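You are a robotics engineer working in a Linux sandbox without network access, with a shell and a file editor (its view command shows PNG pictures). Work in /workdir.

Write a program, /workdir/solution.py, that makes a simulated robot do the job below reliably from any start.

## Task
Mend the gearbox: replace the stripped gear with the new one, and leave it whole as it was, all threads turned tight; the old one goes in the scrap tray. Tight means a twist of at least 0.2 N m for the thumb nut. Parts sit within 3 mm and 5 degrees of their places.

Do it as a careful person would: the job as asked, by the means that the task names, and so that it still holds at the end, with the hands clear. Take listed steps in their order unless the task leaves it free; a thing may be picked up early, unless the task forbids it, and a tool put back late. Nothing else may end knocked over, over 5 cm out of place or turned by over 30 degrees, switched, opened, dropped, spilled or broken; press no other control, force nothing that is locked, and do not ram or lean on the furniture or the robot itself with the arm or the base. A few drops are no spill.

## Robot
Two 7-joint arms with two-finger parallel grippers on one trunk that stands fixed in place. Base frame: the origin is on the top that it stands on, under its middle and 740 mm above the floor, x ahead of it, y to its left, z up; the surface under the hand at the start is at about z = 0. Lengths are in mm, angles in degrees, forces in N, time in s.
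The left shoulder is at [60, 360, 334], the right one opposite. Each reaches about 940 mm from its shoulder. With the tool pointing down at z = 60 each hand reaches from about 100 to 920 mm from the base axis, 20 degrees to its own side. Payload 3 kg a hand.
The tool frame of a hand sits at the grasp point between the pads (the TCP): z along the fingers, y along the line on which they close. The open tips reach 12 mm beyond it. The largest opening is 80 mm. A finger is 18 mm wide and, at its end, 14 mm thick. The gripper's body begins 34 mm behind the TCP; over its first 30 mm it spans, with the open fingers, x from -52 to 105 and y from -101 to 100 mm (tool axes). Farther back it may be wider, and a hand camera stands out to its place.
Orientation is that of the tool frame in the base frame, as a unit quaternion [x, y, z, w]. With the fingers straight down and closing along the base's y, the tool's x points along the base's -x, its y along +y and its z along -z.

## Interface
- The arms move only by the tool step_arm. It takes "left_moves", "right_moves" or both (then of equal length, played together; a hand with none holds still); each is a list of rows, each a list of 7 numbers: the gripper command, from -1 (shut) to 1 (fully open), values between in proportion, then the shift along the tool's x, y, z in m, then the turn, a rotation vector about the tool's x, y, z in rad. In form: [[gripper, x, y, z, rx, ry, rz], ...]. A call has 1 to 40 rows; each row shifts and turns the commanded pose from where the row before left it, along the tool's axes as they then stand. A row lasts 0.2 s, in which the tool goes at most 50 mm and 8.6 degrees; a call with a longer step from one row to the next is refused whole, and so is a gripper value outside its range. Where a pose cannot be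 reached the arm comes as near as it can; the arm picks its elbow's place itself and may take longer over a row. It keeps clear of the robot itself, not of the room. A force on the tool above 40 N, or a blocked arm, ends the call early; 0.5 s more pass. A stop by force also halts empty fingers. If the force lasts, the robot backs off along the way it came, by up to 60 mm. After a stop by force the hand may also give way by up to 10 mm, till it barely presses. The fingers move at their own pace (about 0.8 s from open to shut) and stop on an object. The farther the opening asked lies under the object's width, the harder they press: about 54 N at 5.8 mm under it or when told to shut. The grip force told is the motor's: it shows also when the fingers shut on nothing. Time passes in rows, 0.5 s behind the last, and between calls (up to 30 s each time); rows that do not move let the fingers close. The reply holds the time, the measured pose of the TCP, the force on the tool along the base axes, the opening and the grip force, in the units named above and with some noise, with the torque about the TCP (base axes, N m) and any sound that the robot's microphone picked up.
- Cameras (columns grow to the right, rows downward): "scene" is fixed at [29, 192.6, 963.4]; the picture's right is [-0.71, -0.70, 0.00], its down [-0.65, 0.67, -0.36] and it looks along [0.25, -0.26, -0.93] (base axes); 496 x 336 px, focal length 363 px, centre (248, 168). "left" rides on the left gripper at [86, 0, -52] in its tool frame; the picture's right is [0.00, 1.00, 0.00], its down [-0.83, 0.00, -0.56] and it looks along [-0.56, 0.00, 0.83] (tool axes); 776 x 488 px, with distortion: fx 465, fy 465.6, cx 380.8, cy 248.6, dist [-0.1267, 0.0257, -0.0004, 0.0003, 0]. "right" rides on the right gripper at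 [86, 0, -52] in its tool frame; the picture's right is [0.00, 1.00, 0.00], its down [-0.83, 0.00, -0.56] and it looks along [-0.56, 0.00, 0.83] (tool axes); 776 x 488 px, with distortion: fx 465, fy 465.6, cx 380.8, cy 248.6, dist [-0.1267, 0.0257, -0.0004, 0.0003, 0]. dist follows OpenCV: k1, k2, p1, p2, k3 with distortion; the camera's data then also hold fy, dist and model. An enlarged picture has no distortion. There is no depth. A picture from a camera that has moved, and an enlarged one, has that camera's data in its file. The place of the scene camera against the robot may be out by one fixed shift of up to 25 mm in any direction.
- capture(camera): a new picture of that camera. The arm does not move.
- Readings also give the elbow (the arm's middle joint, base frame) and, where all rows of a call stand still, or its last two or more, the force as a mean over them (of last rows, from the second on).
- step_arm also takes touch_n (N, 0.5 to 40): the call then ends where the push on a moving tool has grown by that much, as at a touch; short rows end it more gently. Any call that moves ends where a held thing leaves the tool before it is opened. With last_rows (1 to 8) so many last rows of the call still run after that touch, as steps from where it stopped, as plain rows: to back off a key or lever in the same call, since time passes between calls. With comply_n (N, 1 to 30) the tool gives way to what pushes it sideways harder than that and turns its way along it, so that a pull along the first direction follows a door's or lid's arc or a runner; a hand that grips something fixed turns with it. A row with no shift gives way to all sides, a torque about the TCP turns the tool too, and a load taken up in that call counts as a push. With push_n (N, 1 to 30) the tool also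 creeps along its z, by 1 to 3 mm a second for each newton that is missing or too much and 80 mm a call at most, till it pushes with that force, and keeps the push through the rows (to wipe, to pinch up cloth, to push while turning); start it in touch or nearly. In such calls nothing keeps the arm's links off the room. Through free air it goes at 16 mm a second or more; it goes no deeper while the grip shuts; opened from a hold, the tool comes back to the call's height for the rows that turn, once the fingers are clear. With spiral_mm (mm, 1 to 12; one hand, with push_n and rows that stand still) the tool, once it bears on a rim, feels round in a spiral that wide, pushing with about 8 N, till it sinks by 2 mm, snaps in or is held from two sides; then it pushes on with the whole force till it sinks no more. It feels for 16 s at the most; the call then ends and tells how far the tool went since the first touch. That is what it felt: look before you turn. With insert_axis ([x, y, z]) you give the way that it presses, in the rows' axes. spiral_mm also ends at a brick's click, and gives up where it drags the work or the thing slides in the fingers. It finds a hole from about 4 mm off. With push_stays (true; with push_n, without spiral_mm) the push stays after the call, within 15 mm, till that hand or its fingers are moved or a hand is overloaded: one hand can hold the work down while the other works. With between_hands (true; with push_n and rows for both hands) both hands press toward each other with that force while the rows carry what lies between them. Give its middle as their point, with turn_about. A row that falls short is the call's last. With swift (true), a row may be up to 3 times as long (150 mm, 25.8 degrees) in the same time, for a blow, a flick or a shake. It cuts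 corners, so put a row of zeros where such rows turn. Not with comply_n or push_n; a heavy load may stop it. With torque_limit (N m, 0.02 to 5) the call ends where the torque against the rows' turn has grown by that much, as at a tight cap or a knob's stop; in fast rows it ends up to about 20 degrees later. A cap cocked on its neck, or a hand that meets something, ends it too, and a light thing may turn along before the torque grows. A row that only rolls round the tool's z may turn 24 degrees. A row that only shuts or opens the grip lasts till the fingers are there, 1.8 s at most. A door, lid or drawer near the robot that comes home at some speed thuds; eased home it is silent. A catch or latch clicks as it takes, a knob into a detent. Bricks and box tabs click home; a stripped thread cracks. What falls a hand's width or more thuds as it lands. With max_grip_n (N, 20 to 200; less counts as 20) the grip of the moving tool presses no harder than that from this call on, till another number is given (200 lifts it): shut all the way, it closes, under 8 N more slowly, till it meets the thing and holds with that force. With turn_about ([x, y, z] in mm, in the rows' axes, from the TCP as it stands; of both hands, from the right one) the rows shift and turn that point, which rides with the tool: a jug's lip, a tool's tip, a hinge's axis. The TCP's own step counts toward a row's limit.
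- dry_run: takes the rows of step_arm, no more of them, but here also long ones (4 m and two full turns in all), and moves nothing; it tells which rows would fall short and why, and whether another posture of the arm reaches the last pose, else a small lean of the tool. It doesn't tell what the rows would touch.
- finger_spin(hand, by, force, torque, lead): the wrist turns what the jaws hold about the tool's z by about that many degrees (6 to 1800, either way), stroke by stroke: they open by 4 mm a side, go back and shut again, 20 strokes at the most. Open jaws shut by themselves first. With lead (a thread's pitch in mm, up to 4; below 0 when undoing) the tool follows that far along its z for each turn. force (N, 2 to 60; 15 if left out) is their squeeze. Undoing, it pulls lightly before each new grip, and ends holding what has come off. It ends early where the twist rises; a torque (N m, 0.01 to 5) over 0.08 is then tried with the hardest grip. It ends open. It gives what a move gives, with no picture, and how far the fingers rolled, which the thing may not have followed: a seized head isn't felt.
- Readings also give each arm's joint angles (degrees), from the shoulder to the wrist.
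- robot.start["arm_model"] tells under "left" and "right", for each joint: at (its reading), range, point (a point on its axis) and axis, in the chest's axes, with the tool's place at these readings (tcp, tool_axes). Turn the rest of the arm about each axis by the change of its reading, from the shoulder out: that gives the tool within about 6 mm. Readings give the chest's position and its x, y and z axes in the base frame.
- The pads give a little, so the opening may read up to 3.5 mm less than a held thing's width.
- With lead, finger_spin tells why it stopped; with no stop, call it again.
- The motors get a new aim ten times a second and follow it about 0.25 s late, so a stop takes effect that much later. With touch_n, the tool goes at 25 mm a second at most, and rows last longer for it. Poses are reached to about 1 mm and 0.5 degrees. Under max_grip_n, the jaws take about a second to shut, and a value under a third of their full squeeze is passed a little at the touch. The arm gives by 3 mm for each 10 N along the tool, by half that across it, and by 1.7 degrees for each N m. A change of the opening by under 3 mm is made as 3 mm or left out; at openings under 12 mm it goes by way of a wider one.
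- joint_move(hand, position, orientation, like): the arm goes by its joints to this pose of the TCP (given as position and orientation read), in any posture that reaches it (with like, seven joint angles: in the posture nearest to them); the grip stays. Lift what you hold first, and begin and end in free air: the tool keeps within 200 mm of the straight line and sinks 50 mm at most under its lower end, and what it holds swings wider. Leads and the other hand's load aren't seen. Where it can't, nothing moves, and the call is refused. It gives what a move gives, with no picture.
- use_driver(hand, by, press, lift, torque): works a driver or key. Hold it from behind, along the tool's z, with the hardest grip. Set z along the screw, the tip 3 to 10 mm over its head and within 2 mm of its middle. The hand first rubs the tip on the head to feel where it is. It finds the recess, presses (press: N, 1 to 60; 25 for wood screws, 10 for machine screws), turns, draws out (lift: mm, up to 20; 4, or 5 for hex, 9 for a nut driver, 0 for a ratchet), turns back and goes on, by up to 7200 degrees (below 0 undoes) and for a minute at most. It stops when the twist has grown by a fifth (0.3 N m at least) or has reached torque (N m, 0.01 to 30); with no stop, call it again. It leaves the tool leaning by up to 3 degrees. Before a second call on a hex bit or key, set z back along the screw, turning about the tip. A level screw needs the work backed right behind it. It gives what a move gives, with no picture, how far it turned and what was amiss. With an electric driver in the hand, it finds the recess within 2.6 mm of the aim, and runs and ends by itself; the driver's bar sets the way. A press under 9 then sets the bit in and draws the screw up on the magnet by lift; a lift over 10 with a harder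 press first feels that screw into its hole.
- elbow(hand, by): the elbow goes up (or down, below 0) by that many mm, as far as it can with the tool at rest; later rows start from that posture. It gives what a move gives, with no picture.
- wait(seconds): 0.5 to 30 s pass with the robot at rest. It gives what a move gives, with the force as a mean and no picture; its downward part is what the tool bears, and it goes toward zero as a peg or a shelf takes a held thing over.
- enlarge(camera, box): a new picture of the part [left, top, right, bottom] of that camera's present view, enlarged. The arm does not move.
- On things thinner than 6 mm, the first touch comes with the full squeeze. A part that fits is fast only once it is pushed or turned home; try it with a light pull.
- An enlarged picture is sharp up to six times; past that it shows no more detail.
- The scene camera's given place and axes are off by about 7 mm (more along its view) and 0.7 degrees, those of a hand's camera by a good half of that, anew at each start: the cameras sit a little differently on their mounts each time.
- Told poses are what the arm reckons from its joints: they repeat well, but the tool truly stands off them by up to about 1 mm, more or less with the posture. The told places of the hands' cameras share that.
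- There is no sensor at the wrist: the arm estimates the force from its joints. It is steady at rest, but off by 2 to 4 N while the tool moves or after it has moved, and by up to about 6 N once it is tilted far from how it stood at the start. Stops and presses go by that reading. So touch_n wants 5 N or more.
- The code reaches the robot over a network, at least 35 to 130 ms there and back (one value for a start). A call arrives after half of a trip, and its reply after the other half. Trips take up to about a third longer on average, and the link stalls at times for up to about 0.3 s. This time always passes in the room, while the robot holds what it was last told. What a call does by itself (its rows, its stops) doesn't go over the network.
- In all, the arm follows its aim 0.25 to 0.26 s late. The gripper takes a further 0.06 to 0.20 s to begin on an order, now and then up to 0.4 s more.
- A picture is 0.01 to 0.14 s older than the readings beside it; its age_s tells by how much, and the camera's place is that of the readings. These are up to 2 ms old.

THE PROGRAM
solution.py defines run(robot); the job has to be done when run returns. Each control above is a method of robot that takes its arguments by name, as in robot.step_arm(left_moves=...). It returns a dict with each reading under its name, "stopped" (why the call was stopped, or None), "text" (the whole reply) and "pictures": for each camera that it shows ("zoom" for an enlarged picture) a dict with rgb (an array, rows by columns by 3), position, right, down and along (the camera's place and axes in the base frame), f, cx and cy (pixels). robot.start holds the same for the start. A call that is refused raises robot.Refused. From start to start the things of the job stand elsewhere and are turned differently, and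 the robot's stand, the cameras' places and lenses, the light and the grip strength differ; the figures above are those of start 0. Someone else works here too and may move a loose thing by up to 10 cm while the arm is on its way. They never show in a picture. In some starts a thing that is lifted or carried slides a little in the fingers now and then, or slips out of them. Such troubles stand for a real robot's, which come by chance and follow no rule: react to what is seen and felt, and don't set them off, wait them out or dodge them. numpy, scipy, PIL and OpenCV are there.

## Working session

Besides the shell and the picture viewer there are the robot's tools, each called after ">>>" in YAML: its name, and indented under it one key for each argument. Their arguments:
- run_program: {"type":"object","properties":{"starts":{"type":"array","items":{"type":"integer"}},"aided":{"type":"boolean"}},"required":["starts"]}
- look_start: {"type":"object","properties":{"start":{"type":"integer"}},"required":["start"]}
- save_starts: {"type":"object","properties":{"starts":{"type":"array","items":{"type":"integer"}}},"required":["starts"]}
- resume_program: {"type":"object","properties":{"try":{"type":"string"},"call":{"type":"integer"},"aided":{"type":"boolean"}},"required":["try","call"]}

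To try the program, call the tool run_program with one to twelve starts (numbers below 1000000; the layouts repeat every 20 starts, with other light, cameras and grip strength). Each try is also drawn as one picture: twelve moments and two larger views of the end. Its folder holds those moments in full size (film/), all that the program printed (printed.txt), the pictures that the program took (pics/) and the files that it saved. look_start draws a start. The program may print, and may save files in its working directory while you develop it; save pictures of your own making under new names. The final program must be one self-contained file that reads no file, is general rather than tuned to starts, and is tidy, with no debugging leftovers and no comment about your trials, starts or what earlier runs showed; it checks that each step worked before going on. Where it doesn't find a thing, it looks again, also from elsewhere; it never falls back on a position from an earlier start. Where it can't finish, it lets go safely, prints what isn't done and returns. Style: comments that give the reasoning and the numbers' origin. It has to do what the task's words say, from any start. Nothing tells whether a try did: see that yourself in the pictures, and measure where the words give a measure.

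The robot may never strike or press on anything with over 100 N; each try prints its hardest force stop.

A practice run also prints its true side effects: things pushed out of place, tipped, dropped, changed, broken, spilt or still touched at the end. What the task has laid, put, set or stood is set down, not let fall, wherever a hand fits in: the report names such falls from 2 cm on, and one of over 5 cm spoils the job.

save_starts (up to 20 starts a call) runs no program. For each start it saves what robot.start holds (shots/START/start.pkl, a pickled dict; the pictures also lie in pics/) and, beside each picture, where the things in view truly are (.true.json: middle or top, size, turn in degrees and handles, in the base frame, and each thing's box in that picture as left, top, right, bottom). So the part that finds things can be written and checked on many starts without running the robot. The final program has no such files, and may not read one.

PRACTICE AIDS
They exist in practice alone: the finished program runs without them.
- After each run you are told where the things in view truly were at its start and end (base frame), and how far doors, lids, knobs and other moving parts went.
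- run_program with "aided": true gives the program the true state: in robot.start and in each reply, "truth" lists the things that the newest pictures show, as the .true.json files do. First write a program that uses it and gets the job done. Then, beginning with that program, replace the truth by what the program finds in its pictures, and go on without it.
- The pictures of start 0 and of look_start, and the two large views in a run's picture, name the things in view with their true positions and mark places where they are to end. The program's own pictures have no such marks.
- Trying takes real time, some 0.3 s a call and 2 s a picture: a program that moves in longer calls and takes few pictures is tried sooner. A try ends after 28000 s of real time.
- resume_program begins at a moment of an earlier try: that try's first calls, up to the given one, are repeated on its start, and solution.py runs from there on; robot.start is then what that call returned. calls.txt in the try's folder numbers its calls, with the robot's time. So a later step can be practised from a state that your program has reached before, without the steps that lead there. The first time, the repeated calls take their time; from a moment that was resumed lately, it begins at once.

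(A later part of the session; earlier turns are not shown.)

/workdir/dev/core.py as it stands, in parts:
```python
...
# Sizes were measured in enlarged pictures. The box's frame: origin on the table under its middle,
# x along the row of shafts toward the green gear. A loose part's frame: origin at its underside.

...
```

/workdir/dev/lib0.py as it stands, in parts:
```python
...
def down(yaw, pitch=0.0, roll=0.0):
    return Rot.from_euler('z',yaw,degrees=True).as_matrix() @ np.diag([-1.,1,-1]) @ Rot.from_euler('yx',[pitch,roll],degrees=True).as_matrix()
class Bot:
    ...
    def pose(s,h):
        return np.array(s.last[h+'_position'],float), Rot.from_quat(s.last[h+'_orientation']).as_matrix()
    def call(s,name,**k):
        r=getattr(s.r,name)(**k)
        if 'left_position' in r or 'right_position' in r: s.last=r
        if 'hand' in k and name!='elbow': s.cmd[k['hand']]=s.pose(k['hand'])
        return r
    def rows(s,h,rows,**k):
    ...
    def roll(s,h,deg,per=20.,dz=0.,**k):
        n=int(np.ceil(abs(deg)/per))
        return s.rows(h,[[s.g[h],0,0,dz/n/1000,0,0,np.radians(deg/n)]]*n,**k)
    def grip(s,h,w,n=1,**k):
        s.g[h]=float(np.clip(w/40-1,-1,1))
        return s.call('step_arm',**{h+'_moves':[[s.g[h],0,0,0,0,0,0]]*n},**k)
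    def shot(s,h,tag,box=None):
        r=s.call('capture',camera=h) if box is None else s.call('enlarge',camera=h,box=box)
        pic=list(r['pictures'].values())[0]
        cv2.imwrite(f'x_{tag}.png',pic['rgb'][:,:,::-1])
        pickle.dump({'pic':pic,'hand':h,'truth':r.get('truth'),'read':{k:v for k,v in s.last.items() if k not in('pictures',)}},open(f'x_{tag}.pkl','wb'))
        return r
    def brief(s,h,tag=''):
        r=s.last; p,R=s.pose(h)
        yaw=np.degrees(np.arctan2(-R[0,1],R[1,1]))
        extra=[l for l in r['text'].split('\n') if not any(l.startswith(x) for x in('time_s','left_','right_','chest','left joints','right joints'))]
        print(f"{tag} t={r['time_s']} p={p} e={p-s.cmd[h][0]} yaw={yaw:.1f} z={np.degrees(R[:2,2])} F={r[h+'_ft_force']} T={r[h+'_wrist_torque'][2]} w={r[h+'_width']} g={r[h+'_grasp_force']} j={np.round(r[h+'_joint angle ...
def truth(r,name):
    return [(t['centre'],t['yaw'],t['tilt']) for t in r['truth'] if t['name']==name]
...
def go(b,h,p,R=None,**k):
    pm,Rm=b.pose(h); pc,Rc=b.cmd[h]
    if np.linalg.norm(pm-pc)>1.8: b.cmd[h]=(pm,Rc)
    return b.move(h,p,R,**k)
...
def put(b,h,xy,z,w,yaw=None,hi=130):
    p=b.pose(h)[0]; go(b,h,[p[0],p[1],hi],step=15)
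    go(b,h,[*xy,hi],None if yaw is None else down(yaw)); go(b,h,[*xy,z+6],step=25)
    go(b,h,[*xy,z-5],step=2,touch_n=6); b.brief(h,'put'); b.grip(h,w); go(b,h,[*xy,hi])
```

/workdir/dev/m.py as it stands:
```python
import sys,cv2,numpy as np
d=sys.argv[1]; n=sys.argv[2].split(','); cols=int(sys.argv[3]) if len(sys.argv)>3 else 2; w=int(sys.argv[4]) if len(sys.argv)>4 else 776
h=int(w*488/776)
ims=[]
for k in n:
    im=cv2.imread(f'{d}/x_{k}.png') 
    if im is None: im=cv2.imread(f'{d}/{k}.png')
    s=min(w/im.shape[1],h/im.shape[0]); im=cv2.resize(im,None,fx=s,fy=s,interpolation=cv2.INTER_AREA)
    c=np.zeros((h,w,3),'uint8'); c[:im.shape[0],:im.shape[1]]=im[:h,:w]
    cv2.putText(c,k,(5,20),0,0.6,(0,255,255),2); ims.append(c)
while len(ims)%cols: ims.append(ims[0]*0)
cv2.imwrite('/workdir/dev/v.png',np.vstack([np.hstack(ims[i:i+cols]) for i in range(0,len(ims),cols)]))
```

```bash
cd /workdir && cut -c1-170 runs/010_start0/printed.txt; ls runs/010_start0; python dev/m.py runs/010_start0 a,old1,old2 2 776
```

```text
[([293.0, 21.0, 39.0], -98.0, 0)] [([299.0, 42.0, 44.0], -110.0, 0)]
down t=359.6 p=[298.6  42.   61.4] e=[-0.4  0.5 -0.6] yaw=0.1 z=[-0.23 -0.23] F=[-2.4, 0.1, 0.2] T=0.1 w=26.6 g=0.0 j=[130  46 -64 136  69  44  13] stops so far: 1, the h
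old grip t=361.0 p=[298.5  42.6  61.8] e=[-0.5  1.1 -0.2] yaw=0.2 z=[-0.23 -0.  ] F=[-1.4, 4.9, 0.0] T=0.08 w=16.8 g=20.9 j=[130  46 -64 136  70  44  13] stops so far: 1,
lift t=363.6 p=[298.3  42.3 104.2] e=[-0.2 -0.3  0.4] yaw=0.2 z=[-0.23 -0.12] F=[-1.8, 1.2, -0.7] T=0.04 w=16.8 g=20.8 j=[136  43 -72 138  63  47  17] stops so far: 1, th
--- 0 0 0
above t=365.1 p=[298.2  42.1 101.4] e=[-0.3 -0.5  0.6] yaw=0.2 z=[-0.23 -0.12] F=[-1.6, 1.1, 0.8] T=0.11 w=16.8 g=21.5 j=[136  43 -71 138  63  47  16] stops so far: 1, th
in t=368.5 p=[298.7  42.8  61.7] e=[0.2 0.2 1.9] yaw=0.1 z=[-0.23 -0.  ] F=[-1.6, 5.0, 3.0] T=0.2 w=16.8 g=21.1 j=[130  47 -64 136  70  44  13] stops so far: 1, the harde
[('gearbox base', [([293.0, 20.0, 39.0], -98.0, 0)]), ('stripped gear', [([299.0, 42.0, 44.0], -108.0, 0)]), ('red gear', [([302.0, 82.0, 44.0], -79.0, 0)])]
--- 0.7 0 0
above t=371.9 p=[299.1  42.1  99.4] e=[-0.1 -0.5 -1.4] yaw=-0.2 z=[-0.11  0.  ] F=[-2.6, 0.4, 0.6] T=0.24 w=16.8 g=21.3 j=[136  43 -71 138  63  46  17] stops so far: 1, t
in t=375.5 p=[298.7  42.7  61.4] e=[0. 0. 0.] yaw=-0.2 z=[-0.11  0.  ] F=[-2.2, 0.1, 1.4] T=0.3 w=16.8 g=21.5 j=[130  46 -64 137  69  44  14] stops so far: 1, the hardest
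[('gearbox base', [([293.0, 20.0, 39.0], -98.0, 0)]), ('stripped gear', [([299.0, 42.0, 44.0], -109.0, 0)]), ('red gear', [([302.0, 82.0, 44.0], -79.0, 0)])]
--- 1.4 0 0
above t=378.9 p=[300.   41.6 101. ] e=[ 0.1 -1.   0.2] yaw=0.2 z=[-0.11 -0.  ] F=[-2.0, 0.2, 0.2] T=0.1 w=16.8 g=20.9 j=[135  42 -71 138  62  46  17] stops so far: 1, the
in t=380.2 p=[300.   41.4  96.3] e=[0. 0. 0.] yaw=0.2 z=[-0.11 -0.  ] F=[-2.3, -1.3, 1.0] T=0.09 w=16.8 g=21.1 j=[135  43 -70 138  64  46  16] stops so far: 1, the hardes
[('gearbox base', [([293.0, 20.0, 39.0], -98.0, 0)]), ('stripped gear', [([301.0, 40.0, 79.0], -108.0, 1)]), ('red gear', [([302.0, 82.0, 44.0], -79.0, 0)])]
--- 2.2 0 0
above t=382.5 p=[301.1  42.6 100.8] e=[0.4 0.  0. ] yaw=-0.3 z=[ 0.23 -0.46] F=[-2.1, -0.1, 0.2] T=0.05 w=16.8 g=21.5 j=[136  43 -71 138  63  46  17] stops so far: 1, the
in t=383.8 p=[301.3  42.6  96.2] e=[0. 0. 0.] yaw=-0.3 z=[ 0.23 -0.34] F=[-2.0, 0.7, 1.3] T=0.08 w=16.8 g=20.8 j=[135  43 -70 138  63  46  17] stops so far: 1, the hardes
[('gearbox base', [([293.0, 20.0, 39.0], -98.0, 0)]), ('stripped gear', [([302.0, 41.0, 79.0], -109.0, 2)]), ('red gear', [([302.0, 82.0, 44.0], -79.0, 0)])]
--- 0 1.4 0
above t=386.2 p=[298.3  43.9 101. ] e=[-0.2 -0.1  0.2] yaw=0.2 z=[-0.11 -0.  ] F=[-1.5, 0.2, 0.1] T=0.19 w=16.8 g=21.6 j=[136  42 -71 138  63  46  17] stops so far: 1, th
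in t=387.5 p=[298.6  44.2  96.1] e=[0. 0. 0.] yaw=0.2 z=[-0.11 -0.  ] F=[-1.9, 0.3, 1.0] T=0.13 w=16.8 g=20.8 j=[135  43 -70 138  63  45  17] stops so far: 1, the hardest
[('gearbox base', [([293.0, 20.0, 39.0], -98.0, 0)]), ('stripped gear', [([299.0, 43.0, 79.0], -108.0, 2)]), ('red gear', [([302.0, 82.0, 44.0], -79.0, 0)])]
--- 0 -1.4 0
above t=389.9 p=[298.   41.5 101.4] e=[-0.5  0.3  0.6] yaw=0.2 z=[-0.11 -0.  ] F=[-1.8, 0.8, -0.5] T=0.11 w=16.8 g=20.8 j=[136  42 -71 139  62  46  17] stops so far: 1, t
in t=391.2 p=[298.6  41.5  96.2] e=[0. 0. 0.] yaw=0.2 z=[-0.11 -0.  ] F=[-1.9, -0.4, 1.4] T=0.06 w=16.8 g=20.7 j=[135  42 -70 138  63  45  16] stops so far: 1, the hardes
[('gearbox base', [([293.0, 20.0, 39.0], -98.0, 0)]), ('stripped gear', [([299.0, 40.0, 79.0], -108.0, 2)]), ('red gear', [([302.0, 82.0, 44.0], -79.0, 0)])]
--- 0 0 3
above t=393.5 p=[297.8  42.2 101.1] e=[-0.7 -0.4  0.3] yaw=2.6 z=[0.11 0.35] F=[-2.4, 0.5, 0.2] T=0.09 w=16.8 g=21.2 j=[135  41 -70 139  62  44  15] stops so far: 1, the 
in t=394.9 p=[298.   41.9  96.2] e=[0. 0. 0.] yaw=2.6 z=[0.11 0.23] F=[-2.3, 0.6, 1.8] T=0.11 w=16.8 g=21.4 j=[134  41 -69 139  63  44  14] stops so far: 1, the hardest a
[('gearbox base', [([293.0, 20.0, 39.0], -98.0, 0)]), ('stripped gear', [([299.0, 41.0, 79.0], -106.0, 2)]), ('red gear', [([302.0, 82.0, 44.0], -79.0, 0)])]
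--- 0 0 -6
above t=397.4 p=[298.6  42.8 100.9] e=[0.1 0.2 0.1] yaw=-5.8 z=[0.24 0.22] F=[-2.4, 0.4, -0.4] T=0.11 w=16.8 g=21.2 j=[136  42 -71 138  63  45  23] stops so far: 1, the h
in t=401.1 p=[298.6  42.9  61.2] e=[0. 0. 0.] yaw=-5.8 z=[0.24 0.22] F=[-3.3, 0.9, 1.2] T=0.08 w=16.8 g=21.2 j=[130  45 -63 137  69  42  19] stops so far: 1, the hardest 
[('gearbox base', [([293.0, 20.0, 39.0], -98.0, 0)]), ('stripped gear', [([299.0, 42.0, 44.0], -114.0, 1)]), ('red gear', [([303.0, 82.0, 44.0], -76.0, 0)])]
--- 0 0 9
above t=404.7 p=[298.3  42.9 100.7] e=[-0.2  0.3 -0.1] yaw=8.6 z=[-0.21 -0.25] F=[-2.3, 0.0, 1.7] T=0.06 w=16.8 g=21.4 j=[134  40 -69 138  60  44  10] stops so far: 1, th
in t=408.1 p=[298.4  43.2  61.1] e=[-0.1  0.6  1.3] yaw=9.1 z=[-0.22 -0.13] F=[-0.4, 1.8, 6.4] T=0.09 w=16.8 g=21.5 j=[128  43 -61 137  66  41   6] stops so far: 1, the h
[('gearbox base', [([293.0, 20.0, 39.0], -98.0, 0)]), ('stripped gear', [([299.0, 42.0, 44.0], -99.0, 0)]), ('red gear', [([302.0, 83.0, 44.0], -70.0, 0)])]
calls.txt
film
film.png
pics
printed.txt
solution.py
x_a.pkl
x_a.png
x_old1.pkl
x_old1.png
x_old2.pkl
x_old2.png
```

View /workdir/dev/v.png

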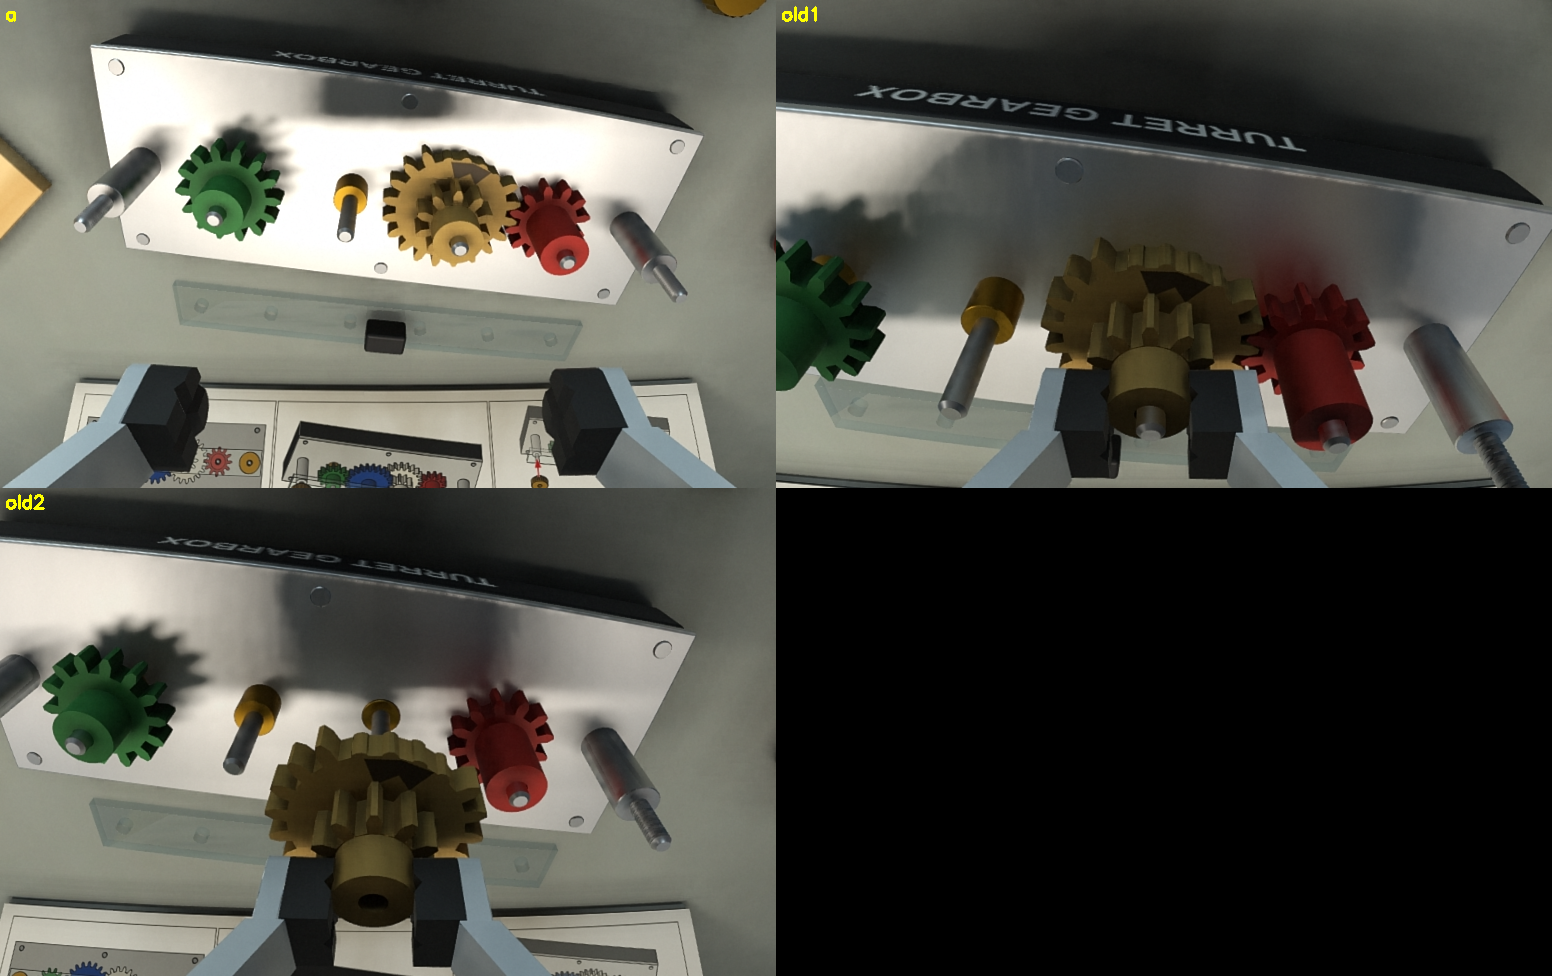

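```bash
cd /workdir && tail -2 runs/010_start0/calls.txt && cat > dev/e1.py <<'E'
def T(b,h,*names):
    r=b.call('capture',camera=h)
    return [(n,truth(r,n)) for n in names]
def run(robot):
    b=Bot(robot); h='right'; b.g[h]=-1
    p0=np.array([298.6,42.9,61.8])
    for dx,dy,dyaw,pn in [(1.6,0,0,8),(0,-2.,0,8),(-2.,2,0,5)]:
        print('---',dx,dy,dyaw)
        go(b,h,p0+[dx,dy,39],down(dyaw),hold=3); b.brief(h,'above')
        go(b,h,p0+[dx,dy,-2],step=3,touch_n=6); b.brief(h,'in')
        r=b.rows(h,[[-1,0,0,0,0,0,0]]*2,push_n=pn,spiral_mm=4); b.brief(h,'spiral')
        print(T(b,h,'gearbox base','stripped gear','red gear'))
        p=b.pose(h)[0]
        go(b,h,[p[0],p[1],p0[2]+42],step=8)
    put(b,h,[287,300],37,34,yaw=30); r=b.shot(h,'old3'); print(truth(r,'stripped gear'))
    go(b,h,[191,30,130],down(0)); go(b,h,[191,30,45]); go(b,h,[191,30,23],step=8)
    b.grip(h,0,max_grip_n=25); b.brief(h,'blue')
    go(b,h,[191,30,110]); go(b,h,[290.5,3.4,95]); b.shot(h,'blue_in')
    go(b,h,[290.5,3.4,59],step=3,touch_n=6); b.brief(h,'in')
    if b.pose(h)[0][2]>80:
        r=b.rows(h,[[-1,0,0,0,0,0,0]]*2,push_n=6,spiral_mm=4); b.brief(h,'spiral')
    print(T(b,h,'gearbox base','blue gear','green gear'))
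    b.grip(h,26); p=b.pose(h)[0]; go(b,h,[p[0],p[1],130]); b.grip(h,40)
    go(b,h,[390,17,130],down(-7)); go(b,h,[390,17,40]); go(b,h,[390,17,20],step=8); b.grip(h,0,max_grip_n=25); b.brief(h,'cover'); b.shot(h,'cov_t')
    go(b,h,[390,17,110]); go(b,h,[293.5,22.5,102],down(-8),hold=2); b.shot(h,'cov_a')
    go(b,h,[293.5,22.5,77],step=2,touch_n=6); b.brief(h,'in'); b.shot(h,'cov_b')
    print(T(b,h,'gearbox base','clear cover'))
E
cat dev/lib0.py dev/e1.py > solution.py
```

```text
281 408.2 s capture
282 410.0 s step_arm
```

>>> resume_program:
  try: "010_start0"
  call: 282
  aided: true

```text
start 0: the program ran to its end; ended at 489 s after 46 calls; force stops 0; side effects: gb cover is still touched; picture: runs/011_start0/film.png
truly, at the start (base frame, mm): gearbox base middle [291.0, 16.0, 39.0], turned -97.0 degrees; red gear middle [298.0, 79.0, 44.0], turned -97.0 degrees; new gear middle [248.0, -216.0, 24.0], turned 51.0 degrees; blue gear middle [289.0, -1.0, 49.0], turned -97.0 degrees; green gear middle [284.0, -45.0, 49.0], turned -97.0 degrees; clear cover middle [291.0, 16.0, 70.0], turned -97.0 degrees; thumb nut middle [303.0, 118.0, 72.0], turned -97.0 degrees; thumb nut middle [279.0, -85.0, 72.0], turned -97.0 degrees; stripped gear middle [297.0, 39.0, 44.0], turned -97.0 degrees; scrap top [287.0, 300.0, 4.0], turned -101.0 degrees; gearbox leaflet middle [543.0, 17.0, 133.0], turned -89.0 degrees; scrap tray middle [287.0, 300.0, 14.0], turned -101.0 degrees; gear board middle [285.0, -222.0, 12.0], turned -55.0 degrees
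truly, at the end (base frame, mm): gearbox base middle [293.0, 20.0, 39.0], turned -98.0 degrees; red gear middle [302.0, 83.0, 44.0], turned -69.0 degrees; blue gear middle [291.0, 3.0, 49.0], turned -98.0 degrees; green gear middle [285.0, -41.0, 49.0], turned -98.0 degrees; clear cover middle [294.0, 20.0, 70.0], turned -98.0 degrees; thumb nut middle [210.0, 149.0, 7.0], turned 0.0 degrees; stripped gear middle [289.0, 300.0, 19.0], turned -78.0 degrees; scrap top [287.0, 300.0, 4.0], turned -101.0 degrees; gearbox leaflet middle [543.0, 17.0, 133.0], turned -89.0 degrees; gear board middle [285.0, -222.0, 12.0], turned -55.0 degrees; scrap tray middle [287.0, 300.0, 14.0], turned -101.0 degrees
.18 w=16.8 g=21.6 j=[127  40 -60 138  64  38  16] the right tool went since the first touch: [1.5, -1.8, -28.0] stops so far: 1, the hardest at 40 N stopped in row 2 (right hand): it sank and bears again, or is held from two sides; the commanded pose is now the measured one
[('gearbox base', [([293.0, 20.0, 39.0], -98.0, 0)]), ('stripped gear', [([299.0, 42.0, 51.0], -108.0, 1)]), ('red gear', [([302.0, 82.0, 44.0], -69.0, 1)])]
put t=449.6 p=[286.5 301.4  35.3] e=[0. 0. 0.] yaw=30.0 z=[0.19 0.17] F=[-2.4, 0.3, 2.4] T=0.27 w=16.8 g=21.3 j=[ 99  57 -35  87  40  48  20] stops so far: 1, the hardest at 40 N stopped in row 6 (right hand): the force on the tool changed by as much as was asked; the commanded pose now lies on the row's line, as far along as the tool got
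[([289.0, 300.0, 19.0], -78.0, 0)]
blue t=458.7 p=[191.2  28.   24. ] e=[ 0.2 -2.   1. ] yaw=0.1 z=[-0.34 -0.  ] F=[-2.4, 1.6, 0.3] T=0.21 w=17.1 g=26.1 j=[114  27 -32 147  55  17  31] stops so far: 1, the hardest at 40 N
in t=462.9 p=[291.3   3.6  86.6] e=[0. 0. 0.] yaw=0.1 z=[-0.34 -0.  ] F=[-3.0, 0.8, 0.6] T=0.15 w=17.1 g=25.9 j=[113  18 -50 148  36  24  32] stops so far: 1, the hardest at 40 N stopped in row 4 (right hand): the force on the tool changed by as much as was asked; the commanded pose now lies on the row's line, as far along as the tool got
spiral t=472.6 p=[291.8   3.6  62.9] e=[0. 0. 0.] yaw=0.2 z=[-0.57 -0.12] F=[-2.2, 1.3, 1.5] T=0.14 w=17.1 g=25.5 j=[107  22 -42 147  42  23  26] the right tool went since the first touch: [0.4, -0.1, -0.1] stops so far: 1, the hardest at 40 N stopped in row 2 (right hand): it sank and bears again, or is held from two sides; the commanded pose is now the measured one
[('gearbox base', [([293.0, 20.0, 39.0], -98.0, 0)]), ('blue gear', [([291.0, 3.0, 49.0], -98.0, 0)]), ('green gear', [([285.0, -41.0, 49.0], -98.0, 0)])]
cover t=481.9 p=[390.1  16.8  19.6] e=[ 0.1 -0.2 -0.4] yaw=-7.1 z=[-0.01 -0.23] F=[-2.7, 0.2, 0.2] T=0.22 w=21.3 g=20.5 j=[ 90  37 -35 131  50  27  21] stops so far: 1, the hardest at 40 N
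in t=488.4 p=[293.5  22.7  79.5] e=[0. 0. 0.] yaw=-7.8 z=[-0.11  0.01] F=[-1.6, 1.1, 1.8] T=0.18 w=21.3 g=21.3 j=[112  22 -47 144  39  25  38] stops so far: 1, the hardest at 40 N stopped in row 13 (right hand): the force on the tool changed by as much as was asked; the commanded pose now lies on the row's line, as far along as the tool got
[('gearbox base', [([293.0, 20.0, 39.0], -98.0, 0)]), ('clear cover', [([294.0, 20.0, 70.0], -98.0, 0)])]
```

```bash
cd /workdir; sed -e 's/stops so far: 1, the hardest at 40 N//; s/j=\[[^]]*\]//' runs/011_start0/printed.txt | cut -c1-400; python dev/m.py runs/011_start0 blue_in,cov_t,cov_a,cov_b 2 776
```

```text
--- 1.6 0 0
above t=411.6 p=[300.3  43.3 100.7] e=[ 0.1  0.4 -0.1] yaw=-0.1 z=[0.11 0.11] F=[-1.0, -0.5, 0.3] T=0.06 w=16.8 g=21.4  
in t=412.9 p=[299.6  43.5  95.6] e=[0. 0. 0.] yaw=0.0 z=[0.11 0.11] F=[-1.8, 0.0, 0.0] T=0.04 w=16.8 g=21.1   stopped in row 3 (right hand): the force on the tool changed by as much as was asked; the commanded pose now lies on the row's line, as far along as the tool got
spiral t=418.8 p=[298.5  42.7  68.1] e=[0. 0. 0.] yaw=-0.1 z=[1.15 0.69] F=[-2.7, 1.1, 2.6] T=0.2 w=16.8 g=21.0  the right tool went since the first touch: [-1.2, -0.6, -14.6]  stopped in row 2 (right hand): it sank and bears again, or is held from two sides; the commanded pose is now the measured one
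[('gearbox base', [([293.0, 20.0, 39.0], -98.0, 0)]), ('stripped gear', [([299.0, 42.0, 51.0], -108.0, 1)]), ('red gear', [([302.0, 82.0, 44.0], -70.0, 1)])]
--- 0 -2.0 0
above t=421.9 p=[298.6  40.3 100.1] e=[ 0.  -0.6 -0.7] yaw=-0.1 z=[-0.23  0.34] F=[-1.4, 0.8, 0.5] T=0.12 w=16.8 g=21.2  
in t=423.3 p=[298.6  40.4  95.9] e=[0. 0. 0.] yaw=-0.1 z=[-0.23  0.34] F=[-1.2, -0.2, 1.6] T=0.19 w=16.8 g=20.9   stopped in row 4 (right hand): the force on the tool changed by as much as was asked; the commanded pose now lies on the row's line, as far along as the tool got
spiral t=428.8 p=[298.6  42.6  67.9] e=[0. 0. 0.] yaw=0.1 z=[0.57 0.34] F=[-3.6, 0.3, 2.3] T=0.25 w=16.8 g=21.6  the right tool went since the first touch: [-0.1, 1.9, -27.8]  stopped in row 2 (right hand): it sank and bears again, or is held from two sides; the commanded pose is now the measured one
[('gearbox base', [([293.0, 20.0, 39.0], -98.0, 0)]), ('stripped gear', [([299.0, 42.0, 51.0], -108.0, 1)]), ('red gear', [([302.0, 82.0, 44.0], -69.0, 1)])]
--- -2.0 2 0
above t=432.0 p=[297.1  44.2 101.1] e=[ 0.5 -0.7  0.3] yaw=0.1 z=[0.23 0.11] F=[-1.6, -0.6, 1.4] T=0.15 w=16.8 g=21.1  
in t=433.3 p=[297.3  44.1  95.6] e=[0. 0. 0.] yaw=0.1 z=[0.11 0.  ] F=[-1.8, 0.3, 2.8] T=0.18 w=16.8 g=21.2   stopped in row 4 (right hand): the force on the tool changed by as much as was asked; the commanded pose now lies on the row's line, as far along as the tool got
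spiral t=440.9 p=[298.8  42.6  67.8] e=[0. 0. 0.] yaw=0.0 z=[0.69 0.69] F=[-1.0, 0.6, 2.6] T=0.18 w=16.8 g=21.6  the right tool went since the first touch: [1.5, -1.8, -28.0]  stopped in row 2 (right hand): it sank and bears again, or is held from two sides; the commanded pose is now the measured one
[('gearbox base', [([293.0, 20.0, 39.0], -98.0, 0)]), ('stripped gear', [([299.0, 42.0, 51.0], -108.0, 1)]), ('red gear', [([302.0, 82.0, 44.0], -69.0, 1)])]
put t=449.6 p=[286.5 301.4  35.3] e=[0. 0. 0.] yaw=30.0 z=[0.19 0.17] F=[-2.4, 0.3, 2.4] T=0.27 w=16.8 g=21.3   stopped in row 6 (right hand): the force on the tool changed by as much as was asked; the commanded pose now lies on the row's line, as far along as the tool got
[([289.0, 300.0, 19.0], -78.0, 0)]
blue t=458.7 p=[191.2  28.   24. ] e=[ 0.2 -2.   1. ] yaw=0.1 z=[-0.34 -0.  ] F=[-2.4, 1.6, 0.3] T=0.21 w=17.1 g=26.1  
in t=462.9 p=[291.3   3.6  86.6] e=[0. 0. 0.] yaw=0.1 z=[-0.34 -0.  ] F=[-3.0, 0.8, 0.6] T=0.15 w=17.1 g=25.9   stopped in row 4 (right hand): the force on the tool changed by as much as was asked; the commanded pose now lies on the row's line, as far along as the tool got
spiral t=472.6 p=[291.8   3.6  62.9] e=[0. 0. 0.] yaw=0.2 z=[-0.57 -0.12] F=[-2.2, 1.3, 1.5] T=0.14 w=17.1 g=25.5  the right tool went since the first touch: [0.4, -0.1, -0.1]  stopped in row 2 (right hand): it sank and bears again, or is held from two sides; the commanded pose is now the measured one
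[('gearbox base', [([293.0, 20.0, 39.0], -98.0, 0)]), ('blue gear', [([291.0, 3.0, 49.0], -98.0, 0)]), ('green gear', [([285.0, -41.0, 49.0], -98.0, 0)])]
cover t=481.9 p=[390.1  16.8  19.6] e=[ 0.1 -0.2 -0.4] yaw=-7.1 z=[-0.01 -0.23] F=[-2.7, 0.2, 0.2] T=0.22 w=21.3 g=20.5  
in t=488.4 p=[293.5  22.7  79.5] e=[0. 0. 0.] yaw=-7.8 z=[-0.11  0.01] F=[-1.6, 1.1, 1.8] T=0.18 w=21.3 g=21.3   stopped in row 13 (right hand): the force on the tool changed by as much as was asked; the commanded pose now lies on the row's line, as far along as the tool got
[('gearbox base', [([293.0, 20.0, 39.0], -98.0, 0)]), ('clear cover', [([294.0, 20.0, 70.0], -98.0, 0)])]
```

View /workdir/dev/v.png

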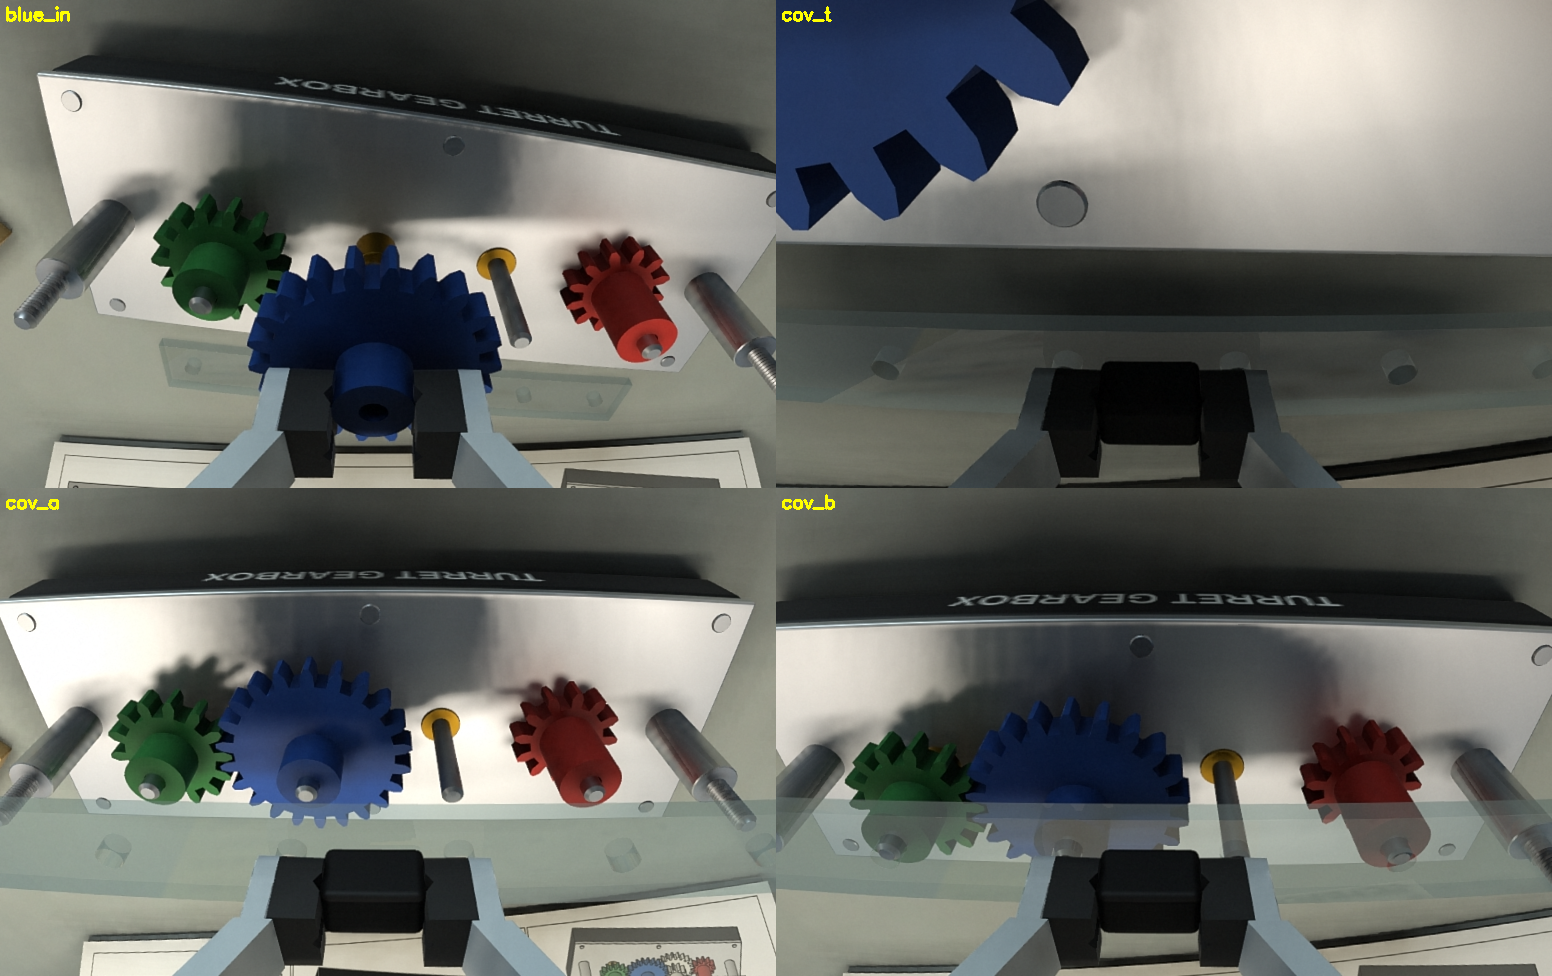

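```bash
cd /workdir && tail -1 runs/011_start0/calls.txt && cat > dev/e1.py <<'E'
def T(b,h,*names):
    r=b.call('capture',camera=h)
    return [(n,truth(r,n)) for n in names]
def run(robot):
    b=Bot(robot); h='right'; b.g[h]=-1
    b.grip(h,36); p=b.pose(h)[0]; go(b,h,[p[0],p[1],130])
    go(b,h,[209.4,149.2,130],down(0)); go(b,h,[209.4,149.2,35]); go(b,h,[209.4,149.2,15.5],step=8)
    b.grip(h,20,max_grip_n=25); b.brief(h,'nut')
    go(b,h,[209.4,149.2,110]); s=np.array([307.,121.9])
    go(b,h,[*s,110],down(130)); go(b,h,[*s,98],hold=2); b.brief(h,'above'); b.shot(h,'nut_a')
    go(b,h,[*s,80],step=2,touch_n=6); b.brief(h,'in'); b.shot(h,'nut_b')
    if b.pose(h)[0][2]>90:
        r=b.rows(h,[[b.g[h],0,0,0,0,0,0]]*2,push_n=5,spiral_mm=3); b.brief(h,'spiral')
    z=b.pose(h)[0][2]; s=b.pose(h)[0][:2]
    for i in range(20):
        r=b.roll(h,150,per=22,dz=150/360,torque_limit=0.3); b.brief(h,'turn'); print(T(b,h,'gearbox base','thumb nut'))
        if r['stopped']: break
        b.grip(h,34); z-=150/360; go(b,h,[*s,z]); b.roll(h,-150,per=24); b.grip(h,20)
    for i in range(3):
        r=b.roll(h,3,per=3); b.brief(h,'more'); b.call('wait',seconds=.5); b.brief(h,'wait'); print(T(b,h,'gearbox base','thumb nut'))
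E
cat dev/lib0.py dev/e1.py > solution.py
```

```text
328 488.7 s capture
```

>>> resume_program:
  try: "011_start0"
  call: 328
  aided: true

```text
start 0: the program ran to its end; ended at 562 s after 60 calls; force stops 0; side effects: gb nut1 is still touched; picture: runs/012_start0/film.png
truly, at the start (base frame, mm): gearbox base middle [291.0, 16.0, 39.0], turned -97.0 degrees; red gear middle [298.0, 79.0, 44.0], turned -97.0 degrees; new gear middle [248.0, -216.0, 24.0], turned 51.0 degrees; blue gear middle [289.0, -1.0, 49.0], turned -97.0 degrees; green gear middle [284.0, -45.0, 49.0], turned -97.0 degrees; clear cover middle [291.0, 16.0, 70.0], turned -97.0 degrees; thumb nut middle [303.0, 118.0, 72.0], turned -97.0 degrees; thumb nut middle [279.0, -85.0, 72.0], turned -97.0 degrees; stripped gear middle [297.0, 39.0, 44.0], turned -97.0 degrees; scrap top [287.0, 300.0, 4.0], turned -101.0 degrees; gearbox leaflet middle [543.0, 17.0, 133.0], turned -89.0 degrees; scrap tray middle [287.0, 300.0, 14.0], turned -101.0 degrees; gear board middle [285.0, -222.0, 12.0], turned -55.0 degrees
truly, at the end (base frame, mm): gearbox base middle [294.0, 20.0, 39.0], turned -98.0 degrees; red gear middle [303.0, 82.0, 44.0], turned -69.0 degrees; clear cover middle [294.0, 19.0, 70.0], turned -98.0 degrees; thumb nut middle [308.0, 121.0, 75.0], turned -53.0 degrees; stripped gear middle [289.0, 299.0, 19.0], turned -78.0 degrees; scrap top [287.0, 300.0, 4.0], turned -101.0 degrees; scrap tray middle [287.0, 300.0, 14.0], turned -101.0 degrees; gearbox leaflet middle [543.0, 17.0, 133.0], turned -89.0 degrees
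rbox base', [([294.0, 20.0, 39.0], -98.0, 0)]), ('thumb nut', [([308.0, 121.0, 76.0], -93.0, 0)])]
turn t=542.0 p=[307.1 120.9  83.2] e=[ 0.1  -0.1  -0.62] yaw=-20.0 z=[ 0.34 -0.06] F=[-1.9, 0.4, 3.1] T=0.25 w=23.4 g=24.3 j=[114  36 -48 126  45  38  52] stops so far: 1, the hardest at 40 N
[('gearbox base', [([294.0, 20.0, 39.0], -98.0, 0)]), ('thumb nut', [([308.0, 121.0, 76.0], 123.0, 0)])]
turn t=549.4 p=[306.8 120.9  82.1] e=[-0.2 -0.1 -1.3] yaw=-19.8 z=[0. 0.] F=[-2.7, 0.9, 0.0] T=0.28 w=23.4 g=25.7 j=[113  36 -48 126  45  37  52] stops so far: 1, the hardest at 40 N
[('gearbox base', [([294.0, 20.0, 39.0], -98.0, 0)]), ('thumb nut', [([308.0, 121.0, 76.0], -20.0, 0)])]
turn t=556.1 p=[306.9 120.4  81.9] e=[0. 0. 0.] yaw=100.9 z=[ 0.02 -0.16] F=[-1.6, 0.7, 0.6] T=0.2 w=23.4 g=24.1 j=[ 92  27 -27 128  24  30 -55] stops so far: 1, the hardest at 40 N stopped in row 3 (right hand): the torque grew by the amount asked; the commanded pose is now the measured one
[('gearbox base', [([294.0, 20.0, 39.0], -98.0, 0)]), ('thumb nut', [([308.0, 121.0, 76.0], -44.0, 0)])]
more t=557.0 p=[306.9 120.4  81.9] e=[0. 0. 0.] yaw=98.0 z=[ 0.01 -0.16] F=[-1.9, 0.8, 0.5] T=0.11 w=23.4 g=24.3 j=[ 92  27 -28 128  24  30 -52] stops so far: 1, the hardest at 40 N
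wait t=558.1 p=[306.9 120.4  81.9] e=[0. 0. 0.] yaw=98.0 z=[ 0.01 -0.16] F=[-1.9, 1.0, 0.5] T=0.09 w=23.4 g=24.9 j=[ 92  27 -28 128  24  30 -52] stops so far: 1, the hardest at 40 N
[('gearbox base', [([294.0, 20.0, 39.0], -98.0, 0)]), ('thumb nut', [([308.0, 121.0, 75.0], -47.0, 0)])]
more t=559.1 p=[306.9 120.4  81.9] e=[0. 0. 0.] yaw=94.9 z=[ 0.01 -0.16] F=[-1.2, 1.2, 0.6] T=0.17 w=23.4 g=24.5 j=[ 93  27 -28 128  25  30 -49] stops so far: 1, the hardest at 40 N
wait t=560.2 p=[306.9 120.4  81.9] e=[0. 0. 0.] yaw=94.9 z=[ 0.01 -0.16] F=[-0.9, 1.1, 0.5] T=0.16 w=23.4 g=24.6 j=[ 93  27 -28 128  25  30 -49] stops so far: 1, the hardest at 40 N
[('gearbox base', [([294.0, 20.0, 39.0], -98.0, 0)]), ('thumb nut', [([308.0, 121.0, 75.0], -50.0, 0)])]
more t=561.2 p=[306.9 120.4  81.8] e=[ 0.   0.  -0.1] yaw=92.1 z=[ 0.   -0.16] F=[-1.8, 0.8, 0.7] T=0.11 w=23.4 g=24.4 j=[ 93  27 -29 128  25  31 -47] stops so far: 1, the hardest at 40 N
wait t=562.3 p=[306.9 120.4  81.8] e=[ 0.   0.  -0.1] yaw=92.1 z=[ 0.   -0.16] F=[-1.8, 1.0, 0.5] T=0.1 w=23.4 g=24.4 j=[ 93  27 -29 128  25  31 -47] stops so far: 1, the hardest at 40 N
[('gearbox base', [([294.0, 20.0, 39.0], -98.0, 0)]), ('thumb nut', [([308.0, 121.0, 75.0], -53.0, 0)])]
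```

```bash
cd /workdir; sed -e 's/stops so far: 1, the hardest at 40 N//; s/j=\[[^]]*\]//' runs/012_start0/printed.txt | cut -c1-300; python dev/m.py runs/012_start0 nut_a,nut_b 2 776
```

```text
nut t=495.7 p=[209.1 148.1  15.4] e=[-0.3 -1.1 -0.1] yaw=0.2 z=[0.23 0.  ] F=[-2.7, 0.1, 1.0] T=0.13 w=23.4 g=21.3  
above t=502.1 p=[306.3 121.4  97.4] e=[-0.7 -0.5 -0.6] yaw=130.3 z=[ 0.21 -0.1 ] F=[-1.5, 1.1, 0.0] T=0.0 w=23.4 g=20.7  
in t=503.9 p=[306.9 122.1  92.1] e=[0. 0. 0.] yaw=130.5 z=[0.26 0.01] F=[-1.2, 0.9, 0.4] T=0.12 w=23.4 g=21.9   stopped in row 5 (right hand): the force on the tool changed by as much as was asked; the commanded pose now lies on the row's line, as far along as the tool got
spiral t=507.1 p=[307.  121.   85.9] e=[0. 0. 0.] yaw=130.5 z=[ 0.01 -0.26] F=[-1.3, 1.1, 0.7] T=0.06 w=23.4 g=20.8  the right tool went since the first touch: [0.1, -1.3, -6.0]  stopped in row 2 (right hand): it sank and bears again, or is held from two sides; the commanded pose is now the measured
turn t=509.9 p=[306.8 121.2  85.6] e=[-0.2   0.2   0.12] yaw=-19.2 z=[ 0.09 -0.13] F=[-1.4, -0.2, 1.7] T=0.18 w=23.4 g=21.2  
[('gearbox base', [([294.0, 20.0, 39.0], -98.0, 0)]), ('thumb nut', [([308.0, 121.0, 78.0], -20.0, 0)])]
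turn t=517.6 p=[306.1 121.1  85.7] e=[-0.9   0.1   0.63] yaw=-19.7 z=[ 0.21 -0.15] F=[-4.2, 1.1, 2.3] T=0.23 w=23.4 g=25.4  
[('gearbox base', [([294.0, 20.0, 39.0], -98.0, 0)]), ('thumb nut', [([308.0, 121.0, 77.0], -165.0, 0)])]
turn t=525.6 p=[306.6 121.2  84.6] e=[-0.4   0.2  -0.05] yaw=-19.6 z=[ 0.07 -0.25] F=[-1.4, 1.1, 0.8] T=0.09 w=23.4 g=25.7  
[('gearbox base', [([294.0, 20.0, 39.0], -98.0, 0)]), ('thumb nut', [([308.0, 121.0, 77.0], 51.0, 0)])]
turn t=533.8 p=[306.4 121.1  83.9] e=[-0.6   0.1  -0.33] yaw=-19.6 z=[ 0.09 -0.13] F=[-2.9, 2.3, 0.3] T=0.24 w=23.4 g=25.8  
[('gearbox base', [([294.0, 20.0, 39.0], -98.0, 0)]), ('thumb nut', [([308.0, 121.0, 76.0], -93.0, 0)])]
turn t=542.0 p=[307.1 120.9  83.2] e=[ 0.1  -0.1  -0.62] yaw=-20.0 z=[ 0.34 -0.06] F=[-1.9, 0.4, 3.1] T=0.25 w=23.4 g=24.3  
[('gearbox base', [([294.0, 20.0, 39.0], -98.0, 0)]), ('thumb nut', [([308.0, 121.0, 76.0], 123.0, 0)])]
turn t=549.4 p=[306.8 120.9  82.1] e=[-0.2 -0.1 -1.3] yaw=-19.8 z=[0. 0.] F=[-2.7, 0.9, 0.0] T=0.28 w=23.4 g=25.7  
[('gearbox base', [([294.0, 20.0, 39.0], -98.0, 0)]), ('thumb nut', [([308.0, 121.0, 76.0], -20.0, 0)])]
turn t=556.1 p=[306.9 120.4  81.9] e=[0. 0. 0.] yaw=100.9 z=[ 0.02 -0.16] F=[-1.6, 0.7, 0.6] T=0.2 w=23.4 g=24.1   stopped in row 3 (right hand): the torque grew by the amount asked; the commanded pose is now the measured one
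[('gearbox base', [([294.0, 20.0, 39.0], -98.0, 0)]), ('thumb nut', [([308.0, 121.0, 76.0], -44.0, 0)])]
more t=557.0 p=[306.9 120.4  81.9] e=[0. 0. 0.] yaw=98.0 z=[ 0.01 -0.16] F=[-1.9, 0.8, 0.5] T=0.11 w=23.4 g=24.3  
wait t=558.1 p=[306.9 120.4  81.9] e=[0. 0. 0.] yaw=98.0 z=[ 0.01 -0.16] F=[-1.9, 1.0, 0.5] T=0.09 w=23.4 g=24.9  
[('gearbox base', [([294.0, 20.0, 39.0], -98.0, 0)]), ('thumb nut', [([308.0, 121.0, 75.0], -47.0, 0)])]
more t=559.1 p=[306.9 120.4  81.9] e=[0. 0. 0.] yaw=94.9 z=[ 0.01 -0.16] F=[-1.2, 1.2, 0.6] T=0.17 w=23.4 g=24.5  
wait t=560.2 p=[306.9 120.4  81.9] e=[0. 0. 0.] yaw=94.9 z=[ 0.01 -0.16] F=[-0.9, 1.1, 0.5] T=0.16 w=23.4 g=24.6  
[('gearbox base', [([294.0, 20.0, 39.0], -98.0, 0)]), ('thumb nut', [([308.0, 121.0, 75.0], -50.0, 0)])]
more t=561.2 p=[306.9 120.4  81.8] e=[ 0.   0.  -0.1] yaw=92.1 z=[ 0.   -0.16] F=[-1.8, 0.8, 0.7] T=0.11 w=23.4 g=24.4  
wait t=562.3 p=[306.9 120.4  81.8] e=[ 0.   0.  -0.1] yaw=92.1 z=[ 0.   -0.16] F=[-1.8, 1.0, 0.5] T=0.1 w=23.4 g=24.4  
[('gearbox base', [([294.0, 20.0, 39.0], -98.0, 0)]), ('thumb nut', [([308.0, 121.0, 75.0], -53.0, 0)])]
```

```bash
cd /workdir && tail -1 runs/012_start0/calls.txt && cat > dev/e1.py <<'E'
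def T(b,h,*names):
    r=b.call('capture',camera=h)
    return [(n,truth(r,n)) for n in names]
def run(robot):
    b=Bot(robot); h='right'; b.g[h]=-.5
    s=np.array([306.9,121.2]); z=82.8
    b.grip(h,32); go(b,h,[*s,z],down(130)); b.grip(h,20,max_grip_n=25)
    for i in range(12):
        r=b.roll(h,150,per=22,dz=150/360,torque_limit=0.55); b.brief(h,'turn'); print(T(b,h,'gearbox base','thumb nut'))
        if r['stopped']: break
        b.grip(h,32); z-=150/360; go(b,h,[*s,z]); b.roll(h,-150,per=24); b.grip(h,20)
    b.call('wait',seconds=.5); b.brief(h,'wait')
    for i in range(8):
        r=b.roll(h,4,per=2); b.brief(h,'more');  print(T(b,h,'gearbox base','thumb nut'))
E
cat dev/lib0.py dev/e1.py > solution.py
```

```text
388 562.4 s capture
```

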